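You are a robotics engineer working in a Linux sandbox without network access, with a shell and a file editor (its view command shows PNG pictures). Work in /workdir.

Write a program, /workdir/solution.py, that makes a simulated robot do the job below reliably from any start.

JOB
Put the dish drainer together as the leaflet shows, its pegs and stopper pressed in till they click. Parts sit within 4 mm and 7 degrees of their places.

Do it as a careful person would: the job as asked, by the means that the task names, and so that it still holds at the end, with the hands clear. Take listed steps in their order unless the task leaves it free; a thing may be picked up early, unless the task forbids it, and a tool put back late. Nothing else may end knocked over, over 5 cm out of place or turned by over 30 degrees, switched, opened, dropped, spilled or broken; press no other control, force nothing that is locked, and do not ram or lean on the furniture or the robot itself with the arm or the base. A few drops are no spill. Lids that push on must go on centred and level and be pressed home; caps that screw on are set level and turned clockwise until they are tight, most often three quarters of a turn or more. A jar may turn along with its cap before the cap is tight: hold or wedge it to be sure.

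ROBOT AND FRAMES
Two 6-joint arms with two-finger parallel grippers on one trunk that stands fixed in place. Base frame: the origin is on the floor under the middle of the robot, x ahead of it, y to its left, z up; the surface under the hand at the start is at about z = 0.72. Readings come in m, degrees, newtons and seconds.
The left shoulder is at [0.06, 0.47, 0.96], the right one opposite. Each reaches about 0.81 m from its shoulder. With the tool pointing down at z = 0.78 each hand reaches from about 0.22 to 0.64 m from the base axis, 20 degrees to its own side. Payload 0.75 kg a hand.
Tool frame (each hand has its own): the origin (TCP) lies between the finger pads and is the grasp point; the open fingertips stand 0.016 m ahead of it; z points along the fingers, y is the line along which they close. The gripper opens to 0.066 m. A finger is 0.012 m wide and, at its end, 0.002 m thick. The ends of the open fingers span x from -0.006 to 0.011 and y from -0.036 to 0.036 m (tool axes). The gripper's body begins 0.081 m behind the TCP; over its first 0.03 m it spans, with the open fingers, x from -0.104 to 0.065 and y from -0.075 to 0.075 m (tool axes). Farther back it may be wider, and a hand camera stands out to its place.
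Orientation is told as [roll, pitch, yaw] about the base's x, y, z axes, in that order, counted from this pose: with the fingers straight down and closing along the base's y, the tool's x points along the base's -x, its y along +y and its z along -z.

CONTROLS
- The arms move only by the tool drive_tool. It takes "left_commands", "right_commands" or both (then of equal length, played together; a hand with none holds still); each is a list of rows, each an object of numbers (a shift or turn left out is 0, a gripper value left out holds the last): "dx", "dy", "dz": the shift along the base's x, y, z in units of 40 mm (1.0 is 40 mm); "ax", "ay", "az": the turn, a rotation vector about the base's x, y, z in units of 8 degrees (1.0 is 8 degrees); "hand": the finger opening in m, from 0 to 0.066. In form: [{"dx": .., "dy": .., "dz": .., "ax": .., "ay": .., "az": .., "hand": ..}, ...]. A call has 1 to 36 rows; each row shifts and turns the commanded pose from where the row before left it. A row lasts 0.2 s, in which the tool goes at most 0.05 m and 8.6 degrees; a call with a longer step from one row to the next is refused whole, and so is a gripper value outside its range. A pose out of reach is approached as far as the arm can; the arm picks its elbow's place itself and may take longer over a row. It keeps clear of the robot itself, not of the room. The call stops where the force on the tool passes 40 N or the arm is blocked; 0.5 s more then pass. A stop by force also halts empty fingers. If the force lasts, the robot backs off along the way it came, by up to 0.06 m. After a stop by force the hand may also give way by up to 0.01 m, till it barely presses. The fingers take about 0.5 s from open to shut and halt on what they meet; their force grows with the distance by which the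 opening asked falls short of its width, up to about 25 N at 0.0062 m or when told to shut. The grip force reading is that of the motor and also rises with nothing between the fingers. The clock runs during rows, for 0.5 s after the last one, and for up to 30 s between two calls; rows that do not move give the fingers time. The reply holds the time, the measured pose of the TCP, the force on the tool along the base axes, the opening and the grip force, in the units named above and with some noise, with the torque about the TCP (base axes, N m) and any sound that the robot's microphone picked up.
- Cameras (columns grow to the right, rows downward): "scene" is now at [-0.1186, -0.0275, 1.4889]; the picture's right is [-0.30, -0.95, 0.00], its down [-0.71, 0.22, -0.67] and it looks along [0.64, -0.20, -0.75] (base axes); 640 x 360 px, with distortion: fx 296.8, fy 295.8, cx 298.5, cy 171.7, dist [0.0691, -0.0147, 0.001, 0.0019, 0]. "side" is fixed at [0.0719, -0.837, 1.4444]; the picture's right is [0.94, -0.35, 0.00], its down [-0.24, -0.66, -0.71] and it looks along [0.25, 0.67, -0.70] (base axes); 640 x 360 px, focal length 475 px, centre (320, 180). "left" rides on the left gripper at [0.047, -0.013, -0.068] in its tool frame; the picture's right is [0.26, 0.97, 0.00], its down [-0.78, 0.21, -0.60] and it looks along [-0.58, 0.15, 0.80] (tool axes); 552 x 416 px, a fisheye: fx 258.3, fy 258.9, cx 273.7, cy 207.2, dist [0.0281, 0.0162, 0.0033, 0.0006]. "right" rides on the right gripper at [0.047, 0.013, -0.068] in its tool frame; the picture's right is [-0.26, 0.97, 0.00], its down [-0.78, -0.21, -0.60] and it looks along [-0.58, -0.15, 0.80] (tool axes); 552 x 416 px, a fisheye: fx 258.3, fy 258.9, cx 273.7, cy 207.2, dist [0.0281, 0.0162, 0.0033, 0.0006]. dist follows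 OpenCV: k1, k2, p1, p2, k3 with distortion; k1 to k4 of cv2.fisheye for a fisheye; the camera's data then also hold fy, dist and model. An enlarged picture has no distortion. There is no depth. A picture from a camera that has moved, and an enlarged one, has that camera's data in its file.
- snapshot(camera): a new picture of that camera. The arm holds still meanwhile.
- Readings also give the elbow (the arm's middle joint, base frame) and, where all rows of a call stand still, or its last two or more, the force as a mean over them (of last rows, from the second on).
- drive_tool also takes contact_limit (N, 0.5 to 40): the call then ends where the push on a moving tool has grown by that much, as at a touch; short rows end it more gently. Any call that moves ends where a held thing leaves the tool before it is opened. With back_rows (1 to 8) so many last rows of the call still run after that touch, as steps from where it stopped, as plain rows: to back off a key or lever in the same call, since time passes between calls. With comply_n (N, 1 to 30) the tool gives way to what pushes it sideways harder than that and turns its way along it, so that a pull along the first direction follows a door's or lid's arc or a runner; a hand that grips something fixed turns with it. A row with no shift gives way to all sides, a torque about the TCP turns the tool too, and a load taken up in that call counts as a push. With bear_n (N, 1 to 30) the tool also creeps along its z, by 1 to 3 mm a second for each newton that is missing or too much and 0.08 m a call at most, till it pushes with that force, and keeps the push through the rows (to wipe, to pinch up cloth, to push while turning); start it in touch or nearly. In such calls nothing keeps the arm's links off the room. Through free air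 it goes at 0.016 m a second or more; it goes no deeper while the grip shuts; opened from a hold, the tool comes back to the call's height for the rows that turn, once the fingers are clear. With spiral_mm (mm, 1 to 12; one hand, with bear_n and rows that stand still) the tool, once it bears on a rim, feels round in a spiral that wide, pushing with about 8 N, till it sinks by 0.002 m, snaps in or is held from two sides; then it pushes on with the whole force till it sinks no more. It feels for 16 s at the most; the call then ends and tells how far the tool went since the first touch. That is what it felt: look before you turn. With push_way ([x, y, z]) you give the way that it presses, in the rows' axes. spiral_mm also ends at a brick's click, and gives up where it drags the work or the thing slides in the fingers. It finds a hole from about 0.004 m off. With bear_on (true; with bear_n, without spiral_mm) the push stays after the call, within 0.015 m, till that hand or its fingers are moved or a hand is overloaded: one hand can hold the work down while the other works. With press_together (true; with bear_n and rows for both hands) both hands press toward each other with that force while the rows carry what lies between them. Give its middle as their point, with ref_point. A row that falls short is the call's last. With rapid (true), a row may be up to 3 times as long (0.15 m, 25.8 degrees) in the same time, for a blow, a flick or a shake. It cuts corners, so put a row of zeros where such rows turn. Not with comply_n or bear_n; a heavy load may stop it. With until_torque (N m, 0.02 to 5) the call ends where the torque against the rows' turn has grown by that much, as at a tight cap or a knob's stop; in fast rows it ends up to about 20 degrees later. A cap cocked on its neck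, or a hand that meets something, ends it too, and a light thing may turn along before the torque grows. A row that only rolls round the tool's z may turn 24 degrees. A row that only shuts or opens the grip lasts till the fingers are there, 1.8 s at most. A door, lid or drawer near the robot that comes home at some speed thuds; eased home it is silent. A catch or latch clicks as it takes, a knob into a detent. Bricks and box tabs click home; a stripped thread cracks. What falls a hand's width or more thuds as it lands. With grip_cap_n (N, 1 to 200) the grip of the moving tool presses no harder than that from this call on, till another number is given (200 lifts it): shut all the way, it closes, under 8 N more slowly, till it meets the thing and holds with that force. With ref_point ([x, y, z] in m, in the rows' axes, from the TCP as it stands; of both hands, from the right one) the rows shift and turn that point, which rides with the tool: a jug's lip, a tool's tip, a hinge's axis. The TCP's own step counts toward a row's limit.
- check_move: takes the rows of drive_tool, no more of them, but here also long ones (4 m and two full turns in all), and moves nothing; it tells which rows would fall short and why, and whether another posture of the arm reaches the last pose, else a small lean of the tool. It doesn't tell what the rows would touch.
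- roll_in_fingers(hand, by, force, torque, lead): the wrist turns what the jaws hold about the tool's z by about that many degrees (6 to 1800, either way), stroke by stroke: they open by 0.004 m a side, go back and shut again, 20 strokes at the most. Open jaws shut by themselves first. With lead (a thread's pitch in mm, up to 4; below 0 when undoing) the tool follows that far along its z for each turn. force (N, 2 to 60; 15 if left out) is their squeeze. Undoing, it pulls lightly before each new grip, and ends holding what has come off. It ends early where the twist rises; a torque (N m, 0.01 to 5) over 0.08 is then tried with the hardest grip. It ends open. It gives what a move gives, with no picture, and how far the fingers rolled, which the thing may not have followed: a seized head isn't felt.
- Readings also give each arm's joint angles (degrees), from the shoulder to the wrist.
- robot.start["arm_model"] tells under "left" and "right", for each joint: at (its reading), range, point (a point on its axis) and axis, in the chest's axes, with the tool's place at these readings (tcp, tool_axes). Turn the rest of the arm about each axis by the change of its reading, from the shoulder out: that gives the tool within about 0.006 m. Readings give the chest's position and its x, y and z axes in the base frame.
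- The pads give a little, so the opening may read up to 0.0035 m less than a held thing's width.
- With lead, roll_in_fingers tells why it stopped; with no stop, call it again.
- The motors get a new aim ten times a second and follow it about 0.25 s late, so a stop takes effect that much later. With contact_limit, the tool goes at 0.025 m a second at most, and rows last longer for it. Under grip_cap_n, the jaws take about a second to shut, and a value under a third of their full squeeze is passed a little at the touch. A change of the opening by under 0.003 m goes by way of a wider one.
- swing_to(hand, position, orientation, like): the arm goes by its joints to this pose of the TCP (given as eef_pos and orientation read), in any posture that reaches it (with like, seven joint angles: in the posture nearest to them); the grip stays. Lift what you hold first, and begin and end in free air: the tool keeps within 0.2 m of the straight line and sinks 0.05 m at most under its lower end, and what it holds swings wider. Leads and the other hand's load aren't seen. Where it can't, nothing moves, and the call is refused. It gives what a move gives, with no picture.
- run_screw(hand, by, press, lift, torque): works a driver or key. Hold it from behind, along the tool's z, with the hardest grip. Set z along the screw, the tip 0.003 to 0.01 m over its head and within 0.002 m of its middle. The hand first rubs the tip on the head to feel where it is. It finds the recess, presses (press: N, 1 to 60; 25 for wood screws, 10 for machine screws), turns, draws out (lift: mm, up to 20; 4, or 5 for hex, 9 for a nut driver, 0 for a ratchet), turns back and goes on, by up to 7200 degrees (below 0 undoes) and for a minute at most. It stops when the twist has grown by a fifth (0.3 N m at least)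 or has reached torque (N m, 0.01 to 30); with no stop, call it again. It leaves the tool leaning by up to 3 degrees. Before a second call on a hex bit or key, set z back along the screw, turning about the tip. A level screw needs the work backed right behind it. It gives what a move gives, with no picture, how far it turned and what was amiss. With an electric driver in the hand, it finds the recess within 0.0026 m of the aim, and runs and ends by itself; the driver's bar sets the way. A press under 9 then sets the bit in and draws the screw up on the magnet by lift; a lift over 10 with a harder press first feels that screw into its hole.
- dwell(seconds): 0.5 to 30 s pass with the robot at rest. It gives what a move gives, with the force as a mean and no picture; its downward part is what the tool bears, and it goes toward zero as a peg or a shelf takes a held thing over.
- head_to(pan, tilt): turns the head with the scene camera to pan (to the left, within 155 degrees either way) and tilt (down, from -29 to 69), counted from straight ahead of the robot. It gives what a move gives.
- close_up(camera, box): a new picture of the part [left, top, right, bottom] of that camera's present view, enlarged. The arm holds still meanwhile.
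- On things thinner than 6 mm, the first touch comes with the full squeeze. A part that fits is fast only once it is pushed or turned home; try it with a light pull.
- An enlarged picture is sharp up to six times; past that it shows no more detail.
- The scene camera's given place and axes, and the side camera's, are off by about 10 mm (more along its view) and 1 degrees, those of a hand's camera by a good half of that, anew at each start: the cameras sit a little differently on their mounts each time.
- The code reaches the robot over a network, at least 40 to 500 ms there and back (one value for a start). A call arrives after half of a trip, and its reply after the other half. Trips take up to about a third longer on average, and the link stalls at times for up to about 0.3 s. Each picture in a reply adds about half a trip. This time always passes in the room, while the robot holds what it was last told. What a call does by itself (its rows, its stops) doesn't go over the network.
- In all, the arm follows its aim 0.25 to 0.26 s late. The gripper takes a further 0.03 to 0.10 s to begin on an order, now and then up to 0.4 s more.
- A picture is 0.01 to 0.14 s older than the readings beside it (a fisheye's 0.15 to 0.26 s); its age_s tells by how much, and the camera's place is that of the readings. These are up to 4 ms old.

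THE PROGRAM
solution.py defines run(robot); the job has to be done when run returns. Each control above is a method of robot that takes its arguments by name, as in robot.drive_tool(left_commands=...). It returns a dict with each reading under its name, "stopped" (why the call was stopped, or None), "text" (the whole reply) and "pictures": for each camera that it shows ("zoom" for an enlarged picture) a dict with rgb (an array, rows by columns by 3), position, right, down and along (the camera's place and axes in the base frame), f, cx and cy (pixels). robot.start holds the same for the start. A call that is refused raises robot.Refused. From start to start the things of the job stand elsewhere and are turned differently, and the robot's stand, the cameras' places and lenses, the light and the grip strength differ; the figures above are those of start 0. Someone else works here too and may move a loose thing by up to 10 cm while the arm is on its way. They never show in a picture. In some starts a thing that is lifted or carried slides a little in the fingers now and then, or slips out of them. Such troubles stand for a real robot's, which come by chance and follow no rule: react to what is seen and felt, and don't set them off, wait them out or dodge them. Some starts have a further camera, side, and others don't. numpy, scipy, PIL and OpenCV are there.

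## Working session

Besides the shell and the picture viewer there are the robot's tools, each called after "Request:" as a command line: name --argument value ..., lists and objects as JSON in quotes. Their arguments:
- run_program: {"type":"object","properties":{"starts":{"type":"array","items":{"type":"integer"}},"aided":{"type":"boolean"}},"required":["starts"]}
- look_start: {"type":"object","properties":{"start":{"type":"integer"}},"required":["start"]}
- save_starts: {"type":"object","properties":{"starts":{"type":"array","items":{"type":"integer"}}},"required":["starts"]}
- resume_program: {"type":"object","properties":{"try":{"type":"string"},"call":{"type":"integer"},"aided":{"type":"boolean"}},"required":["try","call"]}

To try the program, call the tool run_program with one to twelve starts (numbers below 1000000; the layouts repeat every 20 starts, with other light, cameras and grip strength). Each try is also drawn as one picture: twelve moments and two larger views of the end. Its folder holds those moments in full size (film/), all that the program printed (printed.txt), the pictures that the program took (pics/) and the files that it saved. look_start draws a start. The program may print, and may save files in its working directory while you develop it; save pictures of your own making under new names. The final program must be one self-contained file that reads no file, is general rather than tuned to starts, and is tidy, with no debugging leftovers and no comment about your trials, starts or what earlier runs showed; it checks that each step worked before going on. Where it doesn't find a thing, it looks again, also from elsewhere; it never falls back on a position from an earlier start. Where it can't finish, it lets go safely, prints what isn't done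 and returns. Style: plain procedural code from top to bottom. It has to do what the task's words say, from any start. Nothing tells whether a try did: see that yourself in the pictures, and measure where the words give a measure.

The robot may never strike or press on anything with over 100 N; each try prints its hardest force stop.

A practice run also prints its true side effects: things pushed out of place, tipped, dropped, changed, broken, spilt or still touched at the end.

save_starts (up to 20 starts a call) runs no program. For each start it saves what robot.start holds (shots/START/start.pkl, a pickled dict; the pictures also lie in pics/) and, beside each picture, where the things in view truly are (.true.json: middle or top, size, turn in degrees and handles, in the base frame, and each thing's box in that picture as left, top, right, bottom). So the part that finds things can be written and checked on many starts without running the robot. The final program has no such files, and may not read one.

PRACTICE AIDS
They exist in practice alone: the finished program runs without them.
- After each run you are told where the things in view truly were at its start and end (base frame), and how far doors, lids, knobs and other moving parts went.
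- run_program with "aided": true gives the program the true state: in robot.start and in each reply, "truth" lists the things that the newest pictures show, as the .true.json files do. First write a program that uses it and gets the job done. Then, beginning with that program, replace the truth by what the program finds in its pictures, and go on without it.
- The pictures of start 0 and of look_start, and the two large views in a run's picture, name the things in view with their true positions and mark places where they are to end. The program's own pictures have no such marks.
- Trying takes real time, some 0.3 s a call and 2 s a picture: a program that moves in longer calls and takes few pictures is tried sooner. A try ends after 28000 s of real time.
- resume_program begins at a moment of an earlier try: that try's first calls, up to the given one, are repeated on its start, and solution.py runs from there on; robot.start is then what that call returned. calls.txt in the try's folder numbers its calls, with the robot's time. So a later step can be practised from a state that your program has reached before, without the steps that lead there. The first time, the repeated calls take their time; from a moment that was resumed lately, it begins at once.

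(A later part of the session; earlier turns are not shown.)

```bash
cd /workdir && wc -l src/*.py && cat src/k_run.py
```

```text
    96 src/a_geom.py
   138 src/b_shape.py
   110 src/c_models.py
   284 src/d_vision.py
   158 src/e_arm.py
   247 src/f_belief.py
   295 src/g_find.py
   323 src/h_plan.py
   182 src/i_choose.py
   343 src/j_act.py
   214 src/k_run.py
   117 src/z_dev.py
  2507 total


# ---------------------------------------------------------------- the job

def calibrate(hand):
    """Learns where this hand's camera and fingers truly are, from views of the fingers and the tray."""
    s, verdicts = SIDE[hand], []
    doubt_hand(hand)
    for x, y, yaw, tilt, opening in ((-.12, .17, 0, 0, 66), (-.1, .12, 40, 20, 40), (-.05, .12, -50, 25, 18)):
        R = about(2, (RNG.uniform(-4, 4) - 50 * s) * DEG) @ about(1, -tilt * DEG) @ about(2, yaw * s * DEG) @ DOWN
        travel(hand, pose([x, y * s, .17], R), opening * MM)
        pic = take_picture(hand)
        for names in [hand + ' finger 1', hand + ' finger -1'], ['tray']:
            verdicts += absorb([pic], names).values()
    park(hand)
    ARMS[hand]['calibrated'] = verdicts.count('seen') >= len(verdicts) - 1 and verdicts[-1] == 'seen'


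def survey():
    """Looks over the table from the head, with the arms out of the way, for whatever is missing."""
    first = not STATE['framed']
    for hand in HANDS:
        if first:
            swing(hand, solve_joints(hand, pose([.33, .6 * SIDE[hand], 1.05], DOWN)))
        else:
            park(hand)
    if first:
        STATE['robot'].head_to(pan=-3 + RNG.uniform(-2, 2), tilt=52)
    pic = survey_picture()
    if not PARTS['tray']['known']:
        find_tray(pic)
    if not FIXTURES:
        find_leaflet(pic)
    find_parts(pic, table_spots(), not first)
    STATE['surveyed'] = not missing(*KIT)


def get_ready():
    if not PARTS['tray']['known']:
        survey()
    for hand in HANDS:
        if not ARMS[hand]['calibrated']:
            calibrate(hand)
        if not ARMS[hand]['calibrated']:
            raise Trouble(f"the {hand} hand's camera does not make out its fingers and the tray")


def look_closer(spot):
    """Searches round a spot with a hand's camera."""
    for hand in sorted(HANDS, key=lambda h: np.linalg.norm(apply(VALUES['robot'], shoulder(h)) - spot)):
        if watch(hand, box(spot + EZ * .02, (.04, .04, .03)), tool_pose(OTHER[hand])):
            return find_parts(take_picture(hand, box(spot + EZ * .04, (.16, .16, .1))), [spot], True)


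def look_in_seat(name, seat):
    """A part that has gone missing close to its seat may have dropped into it."""
    last_seen, T = VALUES[name], seat_pose(seat)
    believe(name, T, part_spread(seat[0], T, (1.5, 1.5, 3), 3))
    PARTS[name]['known'] = True
    pic = take_picture('scene', corners(name, 25 * MM))
    cameras, bodies = world()
    others = [body for other, body in bodies.items() if other != name]
    if colour_share(pic, cameras['scene'], seat[0], T, others) < .45 or absorb([pic], [name])[name] != 'seen':
        forget(name)
        VALUES[name] = last_seen


def take_stock(seat):
    """Makes sure of where the loose parts are. The hands go looking for any that the head does not see.

    After each search in vain for the part that is needed, the next one goes farther and takes likenesses less strictly."""
    for name in loose_parts('stopper', 'rail', 'cup'):
        if not see(name, ['scene']):
            forget(name)
    if STATE['surveyed'] and loose_parts(seat[0]):
        return
    for hand in HANDS:
        park(hand)
    for name in missing(seat[0]):
        if name in VALUES and np.linalg.norm((VALUES[name] - seat_pose(seat))[:2, 3]) < 25 * MM:
            look_in_seat(name, seat)
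    if missing(*KIT):
        survey()
    last_seen = [place(name)[:3, 3] for name in missing(*KIT) if name in VALUES] or [np.zeros(3)]
    spots = sorted(table_spots(), key=lambda spot: np.linalg.norm(spot - last_seen, axis=1).min())
    for k, spot in enumerate(spots[:4 + 7 * STATE['searches']]):
        if missing(*KIT) and (k < 4 or not loose_parts(seat[0])):
            look_closer(spot)
    STATE['surveyed'] = True
    if not loose_parts(seat[0]):
        STATE['searches'] += 1
        raise Trouble(f'no {seat[0]} is to be seen')


def advance(seat):
    """Takes the next step towards filling a seat."""
    hand = next((hand for hand in HANDS if ARMS[hand]['holds']), None)
    if hand and seat[0] in ROUND and STATE['snapped']:
        return leave_in_seat(hand, ARMS[hand]['holds'], seat, [hand, 'scene'])
    if not PARTS['tray']['known']:
        return survey()
    if hand is None:
        take_stock(seat)
        for name in loose_parts(seat[0]):
            if seat[0] not in ROUND and sits_well(name, seat):
                return note_seated(name, seat, place(name))
        return pick_up(*choose_pickup(seat))
    if ARMS[hand]['unsure'] or kind_of(ARMS[hand]['holds']) != seat[0]:
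        return set_aside(hand)
    name, grip = ARMS[hand]['holds'], held_grip(hand)
    goal = seat_station(hand, [grip], name, seat)
    cost, k = best_pose(goal, 0)
    relay = choose_relay(hand, [(0, grip)], name, seat) if cost > RELAY_COST + 3 else dict(cost=np.inf)
    if relay['cost'] < cost:
        return hand_over(hand, relay) if relay['in_air'] else put_down(hand, relay['pose'])
    if cost == np.inf:
        return set_aside(hand)
    insert(hand, name, seat, goal['poses'][k])


def fill(seat):
    for _ in range(12):
        if not part_in(seat):
            advance(seat)
    if not part_in(seat):
        raise Trouble(f'no {seat[0]} gets to its seat')


def recover():
    """After a trouble: notes what the hands still hold, and takes them out of tight places."""
    for hand in HANDS:
        arm = ARMS[hand]
        if arm['holds'] and not is_holding(hand):
            believe(arm['holds'], place(arm['holds']), pose_spread(0, 0))
            forget(arm['holds'])
            arm['holds'] = None
    for hand in sorted(HANDS, key=lambda h: bool(ARMS[h]['holds'])) if STATE['framed'] else []:
        arm, name = ARMS[hand], ARMS[hand]['holds']
        tight = gap_between(moving_bodies(hand, arm['q'], arm['opening']), obstacles(hand, name)) < 10 * MM
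        if not name and arm['grip'] and (tight or not STATE['surveyed']):
            set_fingers(hand, max(arm['opening'], arm['grip']['opening']))
            glide(hand, backed(tool_pose(hand), BACK * .7), 5 * MM)
        elif name and tight and not (kind_of(name) in ROUND and STATE['snapped']):
            glide(hand, raised(tool_pose(hand), lift_height(name)), 3 * MM)
    for hand in HANDS:
        if not ARMS[hand]['holds'] and STATE['framed']:
            park(hand)
    for hand in HANDS:
        if ARMS[hand]['holds'] and ARMS[hand]['unsure']:
            ARMS[hand]['unsure'] = not see(ARMS[hand]['holds'], [hand, 'scene'])


def check_assembly():
    """With the hands clear, looks once more at the parts that no click holds; frees the seat of any that sits badly."""
    for hand in HANDS:
        park(hand)
    for seat in SEATS[::-1]:
        name = part_in(seat)
        if name and seat[0] in ('hoop', 'cup', 'divider'):
            doubt_part(name, .5, 1)
            if not see(name, ['scene'], landmarks(seat)):
                forget(name)
            elif not sits_well(name, seat):
                believe(name, place(name), part_spread(seat[0], place(name), 2, 3))
                PARTS[name]['seat'] = None


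def clear_hand(hand):
    if ARMS[hand]['holds']:
        set_aside(hand)
    park(hand)


def attempt(step, *arguments):
    """Does a step, and tells whether it went without trouble."""
    try:
        step(*arguments)
        return True
    except (Trouble, STATE['robot'].Refused) as trouble:
        print('Trouble:', trouble)
        return False


def persist(times, step, *arguments):
    """Tries a step up to so many times, tidying up after each trouble; tells whether it worked."""
    for _ in range(times):
        if attempt(step, *arguments):
            return True
        if not attempt(recover):
            attempt(recover)
    return False


def assemble():
    """Fills the seats in the leaflet's order, and tells whether all the parts sit well in the end."""
    for _ in range(3):
        if not all(persist(8, fill, seat) for seat in SEATS) or not persist(3, check_assembly):
            return False
        if all(part_in(seat) for seat in SEATS):
            return True
    return False


def run(robot):
    STATE.update(robot=robot, framed=False, surveyed=False, searches=0, snapped=False)
    PARTS.update({name: dict(kind=name.split()[0], known=False, seat=None)
                  for name in ['tray'] + [f'{kind} {i + 1}' for kind, count in KIT.items() for i in range(count)]})
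    start_beliefs(robot.start)
    if persist(4, get_ready) and assemble():
        print('The dish drainer is put together.')
        return
    for hand in HANDS if STATE['framed'] else []:
        persist(2, clear_hand, hand)
    print('Not done:', ', '.join(f'{kind} {i + 1}' for kind, i in SEATS if not part_in((kind, i))) or 'the last check')
```

```bash
cd /workdir && cat src/g_find.py && cat ed.py
```

```text
# ---------------------------------------------------------------- finding the parts

KIT = dict(peg=3, divider=1, cup=1, hoop=6, rail=2, stopper=1)
ROUND = 'stopper', 'peg'
TEAL_PARTS = 'stopper', 'peg', 'cup'
REFUTED = {kind: [] for kind in KIT}
COARSENESS = dict(cup=8, rail=8, divider=4, peg=4, hoop=4, stopper=2)

# The tilts (about its x and y, in degrees) at which each kind of part can rest; the first is upright.
RESTS = dict(cup=[(0, 0), (90, 0), (0, 90), (180, 0)], rail=[(0, 0), (0, 90)], divider=[(0, 0), (0, 90)],
             peg=[(0, 0), (90, 0)], hoop=[(0, 0), (90, 0)], stopper=[(0, 0), (47, 0), (113, 0)])
# And those at which it may lean on something else.
LEANS = dict(cup=[], rail=[(0, 45)], divider=[(0, 25), (0, 45), (0, 65)], peg=[(25, 0), (50, 0), (72, 0)],
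             hoop=[(22, 0), (45, 0), (68, 0)], stopper=[(80, 0)])


def kind_of(name):
    return PARTS[name]['kind']


def corners(name, margin=0.0):
    """The corners of a box round a part."""
    body = SHAPES[kind_of(name)]
    return apply(place(name), box(body['middle'], np.ptp(body['points'], axis=0) + 2 * margin))


def part_spread(kind, T, shift, turn, point=None):
    """Doubt about a part's pose T, which turns about a point of the part.

    A round part's spin doesn't matter, and the tray stays flat on the board."""
    shifts = np.broadcast_to(shift, 3) * [1, 1, kind != 'tray']
    turns = np.broadcast_to(turn, 3) * ([0, 0, .3] if kind == 'tray' else [1, 1, kind not in ROUND])
    return np.kron(np.eye(2), T[:3, :3]) @ pose_spread(shifts, turns, SHAPES[kind]['middle'] if point is None else point)


def doubt_part(name, shift, turn):
    """A part may have moved; if it is held, it turns about the finger pads."""
    pads = apply(inv(VALUES[name]), EZ * 8 * MM) if holder_of(name) else None
    doubt(name, part_spread(kind_of(name), VALUES[name], shift, turn, pads))


def resting_poses(kind, tilt, step):
    """A part at rest over the origin, turned by steps that move its ends about so far."""
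    body, R = SHAPES[kind], rot(np.multiply([*tilt, 0], DEG))
    points, middle = body['points'] @ R.T, R @ body['middle']
    span = 2 * np.pi if any(tilt) else 0 if kind in ROUND else np.pi
    n = int(span * np.linalg.norm((points - middle)[:, :2], axis=1).max() / step) + 1
    return [turned(EZ * span * k / n) @ pose(-np.r_[middle[:2], points[:, 2].min()], R) for k in range(n)]


def with_holder(kind, T, body=None):
    """A part's body, and the holder without which it could not stand up."""
    return [(body or SHAPES[kind], T)] + ([(HOLDERS[kind], T)] if kind in HOLDERS and T[2, 2] > .95 else [])


def shows_teal(pic, camera, spot):
    uv = project(pic, apply(inv(camera), box(spot + [0, 0, .06], (.14, .14, .12))))
    (left, top), (right, bottom) = (np.clip(v, 0, 1e4).astype(int) for v in (uv.min(0), uv.max(0)))
    return (hues(smoothed(pic)[top:bottom:2, left:right:2])[1] > .12).sum() > 10


def likely_poses(pic, kind, body, poses, spots, shrink):
    """The best shifts of these poses in a square round each spot, by their match of edges, best first."""
    camera, found = world()[0][pic['camera']], []
    n = 160 // shrink + 1
    steps = np.stack(np.meshgrid(*[np.linspace(-.07, .07, n)] * 2), -1).reshape(-1, 2)
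    motions = view_motions(lambda x: ([camera], [(None, pose([*x, 0]))]), 2, [0])
    for spot in spots:
        if kind in TEAL_PARTS and not shows_teal(pic, camera, spot):
            continue
        for T in poses:
            terms = edge_terms([pic], [camera], with_holder(kind, shifted(T, spot), body), motions, 50)
            if terms and len(terms[0]['uv']) >= 25:
                score = (map_scores(terms[0], steps, shrink) / len(terms[0]['uv'])).reshape(n, n)
                score -= .7 * cv2.blur(score, (n // 3, n // 3))
                peaks = np.flatnonzero(score == cv2.dilate(score, np.ones((5, 5))))
                found += [(score.flat[k], T, spot + [*steps[k], 0]) for k in peaks[np.argsort(-score.flat[peaks])[:4]]]
    return (shifted(T, d) for _, T, d in sorted(found, key=lambda row: -row[0]))


def lowered(kind, T, eye):
    """The pose moved along the line of sight till the part rests on the table, the board or the tray."""
    ray = apply(T, SHAPES[kind]['middle']) - eye
    for height in np.arange(TABLE, FLOOR + MM, MM):
        U = shifted(T, ray * height / ray[2])
        if ground_gap(apply(U, SHAPES[kind]['cloud'])) > -.7 * MM:
            break
    return U


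def over_tray(points):
    return (abs(apply(inv(VALUES['tray']), points)[:, :2]) < [.11, .16]).all(1).any()


def inner_points(kind):
    return thinned(SHAPES[kind]['cloud'], 150) * .8 + SHAPES[kind]['middle'] * .2


def overlaps(kind, T, bodies):
    cloud = apply(T, inner_points(kind))
    return any((clearance(body, apply(inv(U), cloud)) < 0).mean() > .15 for body, U in bodies if body is not BOARD)


def count_near(kind, T, poses):
    """How many of these poses look nearly the same as T."""
    body = SHAPES[kind]
    points = box(body['middle'], (0, 0, .06) if kind in ROUND else .06)
    both = apply(T, points), apply(T @ turned(EZ * np.pi), points)
    return sum(min(np.linalg.norm(p - apply(U, points), axis=1).max() for p in both) < 12 * MM for U in poses)


def hues_at(pic, uv):
    return hues(cv2.remap(smoothed(pic), uv[None].astype(np.float32), None, cv2.INTER_LINEAR)[0])


def colour_share(pic, camera, kind, T, others):
    """The share of a part's visible surface that has the colour of its kind."""
    points = apply(T, surface([box((0, 0, 116 * MM), 7 * MM)], 2 * MM) if kind == 'peg' else inner_points(kind))
    points = points[in_picture(pic, project(pic, apply(inv(camera), points)))]
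    for other, U in others:
        points = points[~blocked(other, apply(inv(U), camera[:3, 3]), apply(inv(U), points), .98, 0)]
    if len(points) < 15:
        return 0
    total, teal, yellow = hues_at(pic, project(pic, apply(inv(camera), points)))
    yellow, even = yellow - STATE['white'], abs(total / np.median(total) - 1) < .15
    return np.mean(dict(hoop=1, divider=even & (teal < .08) & (yellow < .22), rail=yellow > .07).get(kind, teal > .08))


def contrast_share(camera, kind, T, term):
    """How well what shows in and round an outline tells this kind of part from others."""
    marked = is_mark(term['rows'])
    inside, outside = (hues_at(term['pic'], term['uv'] + d * term['normal']) for d in (2, -3))
    if kind == 'hoop':
        level = abs(term['rows'][:, 3:6] @ T[2, :3]) < .6
        apart = inside[0] < .9 * outside[0] if over_tray(T[None, :3, 3]) else inside[2] < outside[2] - .025
        facing = abs(unit(T[:3, 3] - camera[:3, 3]) @ T[:3, 1])
        return apart[level].sum() / max(level.sum(), 1) * min(1, facing / .3)
    if kind == 'divider' and T[2, 2] > .95:
        feet = [apply(inv(camera) @ T, np.linspace([x, -20, 8], [x, 20, 8], 9) * MM) for x in (-10, 10)]
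        darkest = np.min([hues_at(term['pic'], project(term['pic'], foot))[0] for foot in feet], 0)
        return term['good'].mean() * (1 + (darkest < .7 * np.median(inside[0])).mean()) / 2
    if kind == 'rail':
        return term['good'][marked].mean() if marked.sum() > 12 else .5
    fitting = (outside[1][term['kind'] == TEAL] < .08 if kind in ('cup', 'stopper') else term['good'][term['kind'] != TEAL])
    return (fitting.sum() / max(len(fitting), 1)) ** (.5 if kind == 'peg' and T[2, 2] < .95 else 1)


def tried_pose(pic, kind, T):
    """How well a part fits the picture near this pose, and its fitted pose; no merit at all where it can't be."""
    cameras, bodies = world()
    camera, own, others = cameras[pic['camera']], with_holder(kind, T), list(bodies.values())
    below = apply(T, SHAPES[kind]['middle']) * [1, 1, 0] + [0, 0, 2 * TABLE]
    if (len(own) > 1 and (over_tray(apply(T, own[1][0]['points'])) or T[2, 3] < TABLE / 2)
            or clearance(GROUND, below[None])[0] > 0 or colour_share(pic, camera, kind, T, own[1:] + others) < .45
            or overlaps(kind, T, others) or len(visible_samples(pic, camera, own + others, 0, 100)) < 35):
        return 0, T
    root = part_spread(kind, T, 4, (1, 1, 4) if len(own) > 1 else 7)
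    root[2] *= .1 if len(own) > 1 else .5
    result = fit([pic], lambda x: ([camera], with_holder(kind, nudged(T, x), DETAILED.get(kind)) + others), root, [0])
    if not result['terms']:
        return 0, T
    T = nudged(T, result['x'])
    if overlaps(kind, T, others) or count_near(kind, T, [U for body, U in others if body is SHAPES[kind]]):
        return 0, T
    colours = colour_share(pic, camera, kind, T, with_holder(kind, T)[1:] + others)
    edges = result['share'][0] * min(1, result['good'][0] / 40)
    return np.sqrt(edges * colours * contrast_share(camera, kind, T, result['terms'][0])) + .01, T


def missing(*kinds):
    return [name for name, part in PARTS.items() if part['kind'] in kinds and not part['known']]


def loose_parts(*kinds):
    return [name for name, part in PARTS.items()
            if part['kind'] in kinds and part['known'] and not part['seat'] and not holder_of(name)]


def forget(name):
    PARTS[name].update(known=False, seat=None)
    STATE['surveyed'] = False


def refute(name):
    """Forgets a part that has turned out not to be as it was believed."""
    REFUTED[kind_of(name)].append(place(name))
    forget(name)


def note_part(name, T, pic):
    """From one side only, a loose part's distance is less sure than its direction."""
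    kind = kind_of(name)
    upright = len(with_holder(kind, T)) > 1
    ray = np.r_[unit(T[:3, 3] - world()[0][pic['camera']][:3, 3]), 0, 0, 0] * (3 if upright else 7) * MM
    shift = 2 if pic['camera'] == 'scene' else 5
    believe(name, T, np.c_[part_spread(kind, T, shift, 1.2 if upright else 3.5), ray])
    PARTS[name].update(known=True, seat=None)
    if upright and not count_near(kind, T, [U for body, U in FIXTURES if body is HOLDERS[kind]]):
        FIXTURES.append((HOLDERS[kind], pose(T[:3, 3] * [1, 1, 0], turn_between(T[:3, 2], EZ) @ T[:3, :3])))


def note_if_likely(pic, kind, T, least):
    """Notes a part near this pose if it ranks high enough.

    A pose ranks lower where a closer look has refuted it, and far from where the part was last seen."""
    merit, T = tried_pose(pic, kind, T)
    away = min((np.linalg.norm((VALUES[name] - T)[:2, 3]) for name in missing(kind) if name in VALUES), default=0)
    rank = merit - .12 * count_near(kind, T, REFUTED[kind]) - .25 * max(0, away - .12)
    if merit > max(.48, .63 - .05 * STATE['searches']) and rank > least:
        note_part(missing(kind)[0], T, pic)
    return rank, T


def search_for(pic, kind, tilts, spots):
    """Looks round these spots for missing parts of one kind. Notes clear matches, and gives the others."""
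    shrink, eye, doubtful, tried = COARSENESS[kind], world()[0][pic['camera']][:3, 3], [], []
    for body, tilt in product(SOUGHT[kind], tilts):
        enough = len(doubtful) + 12 + 2 * len(missing(kind))
        poses = resting_poses(kind, tilt, 1.5 * shrink * MM) if missing(kind) else []
        for T in islice(likely_poses(pic, kind, body, poses, spots, shrink), 400):
            if not missing(kind) or len(doubtful) >= enough:
                break
            T = lowered(kind, T, eye)
            if not any(np.linalg.norm(difference(T, U) * [1, 1, 1, .05, .05, .05]) < 8 * MM for U in tried):
                rank, U = note_if_likely(pic, kind, T, .95 if kind == 'stopper' else .86)
                if rank > 0:
                    tried += [T, U]
                    doubtful.append((rank, kind, U))
    return doubtful


def find_parts(pic, spots, fallen):
    """Tall parts first, as they may hide low ones. Doubtful matches are tried again once the clear ones are known."""
    def tilts(kind):
        return RESTS[kind] + LEANS[kind] * bool(STATE['searches']) if fallen or kind == 'stopper' else RESTS[kind][:1]

    for kinds in ('peg', 'divider', 'cup', 'hoop'), ('rail',), ('stopper',):
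        doubtful = [row for kind in kinds for row in search_for(pic, kind, tilts(kind), spots)]
        for least in (.8, .72, .45):
            for rank, kind, T in sorted(doubtful, key=lambda row: -row[0]):
                if missing(kind) and rank > .4:
                    note_if_likely(pic, kind, T, least)


def table_spots():
    """The middles of squares that cover what the arms can reach of the table."""
    spots = apply(VALUES['robot'], [[x, y, 0] for x in np.arange(.2, .8, .14) for y in np.arange(-.56, .6, .14)])
    return spots * [1, 1, 0]


def survey_picture():
    """A sharp picture of the whole table, put together from enlarged ones of the head camera."""
    view = STATE['robot'].start['pictures']['scene']
    places = [(int(view['cx']) - 262 + 125 * i, int(view['cy']) - 118 + 78 * j) for j in range(3) for i in range(4)]
    tiles = [STATE['robot'].close_up(camera='scene', box=[left, top, left + 149, top + 84]) for left, top in places]
    return dict(mosaic([tile['pictures']['zoom'] for tile in tiles]), camera='scene')


def find_leaflet(pic):
    """The leaflet leans behind the board, where the hands must keep clear of it."""
    camera, root = world()[0]['scene'], pose_spread((6, 15, 1), (.3, .3, 2.5))
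    poses = [pose([.155, y, TABLE], rot(EY * 28 * DEG)) for y in np.linspace(-.15, .15, 11)]
    results = [(fit([pic], lambda x: ([camera], [(LEAFLET, nudged(T, x))]), root, [0]), T) for T in poses]
    result, T = max(results, key=lambda row: row[0]['good'][0])
    FIXTURES.append((LEAFLET, nudged(T, result['x'])))


def find_tray(pic):
    """Looks for the tray. The first time, this lays the world's frame where it stands."""
    if not STATE['framed']:
        STATE['head'] = camera_pose(pic)
        VALUES['robot'] = pose([0, 0, -.72 + TABLE])
    spots = table_spots()
    spots = spots[(abs(apply(inv(VALUES['robot']), spots)[:, :2] - [.5, 0]) < .2).all(1)]
    poses = likely_poses(pic, 'tray', None, [turned(EZ * a * DEG) for a in range(-28, 29, 4)], spots, 8)
    camera = world()[0]['scene']
    root = part_spread('tray', np.eye(4), 8, 7) if STATE['framed'] else pose_spread(8, 2)
    results = [(fit([pic], lambda x: ([camera], [(SHAPES['tray'], nudged(T, x))]), root, [0]), T)
               for T in islice(poses, 6)]
    result, T = max(results, key=lambda row: row[0]['share'][0])
    T = nudged(T, result['x'])
    T = pose(T[:3, 3], turn_between(T[:3, 2], EZ) @ T[:3, :3])
    if STATE['framed']:
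        believe('tray', T, part_spread('tray', T, 3, 4))
    else:
        believe('robot', inv(T) @ VALUES['robot'], pose_spread((10, 10, 2), (.15, .15, 1.5)))
        floor = project(pic, apply(inv(world()[0]['scene']), box((-.028, 0, FLOOR), (.04, .2, 0))))
        STATE['white'] = np.median(hues_at(pic, floor)[2])
    PARTS['tray']['known'] = True
    if absorb([pic], ['tray'])['tray'] != 'seen':
        PARTS['tray']['known'] = False
        raise Trouble('the tray is not to be seen')
    STATE['framed'] = True
def sub(f,a,b,n=1):
    s=open(f).read(); assert s.count(a)>=1,(f,a); open(f,'w').write(s.replace(a,b) if n==0 else s.replace(a,b,n))
def cut(f,start,end,new):
    s=open(f).read(); i=s.index(start); j=s.index(end,i) if end else len(s); open(f,'w').write(s[:i]+new+s[j:])
import glob
A,B,C,D,E,F,G,H,I,J,K,Z=[(glob.glob(f'/workdir/src/{c}_*.py') or [None])[0] for c in 'abcdefghijkz']
```

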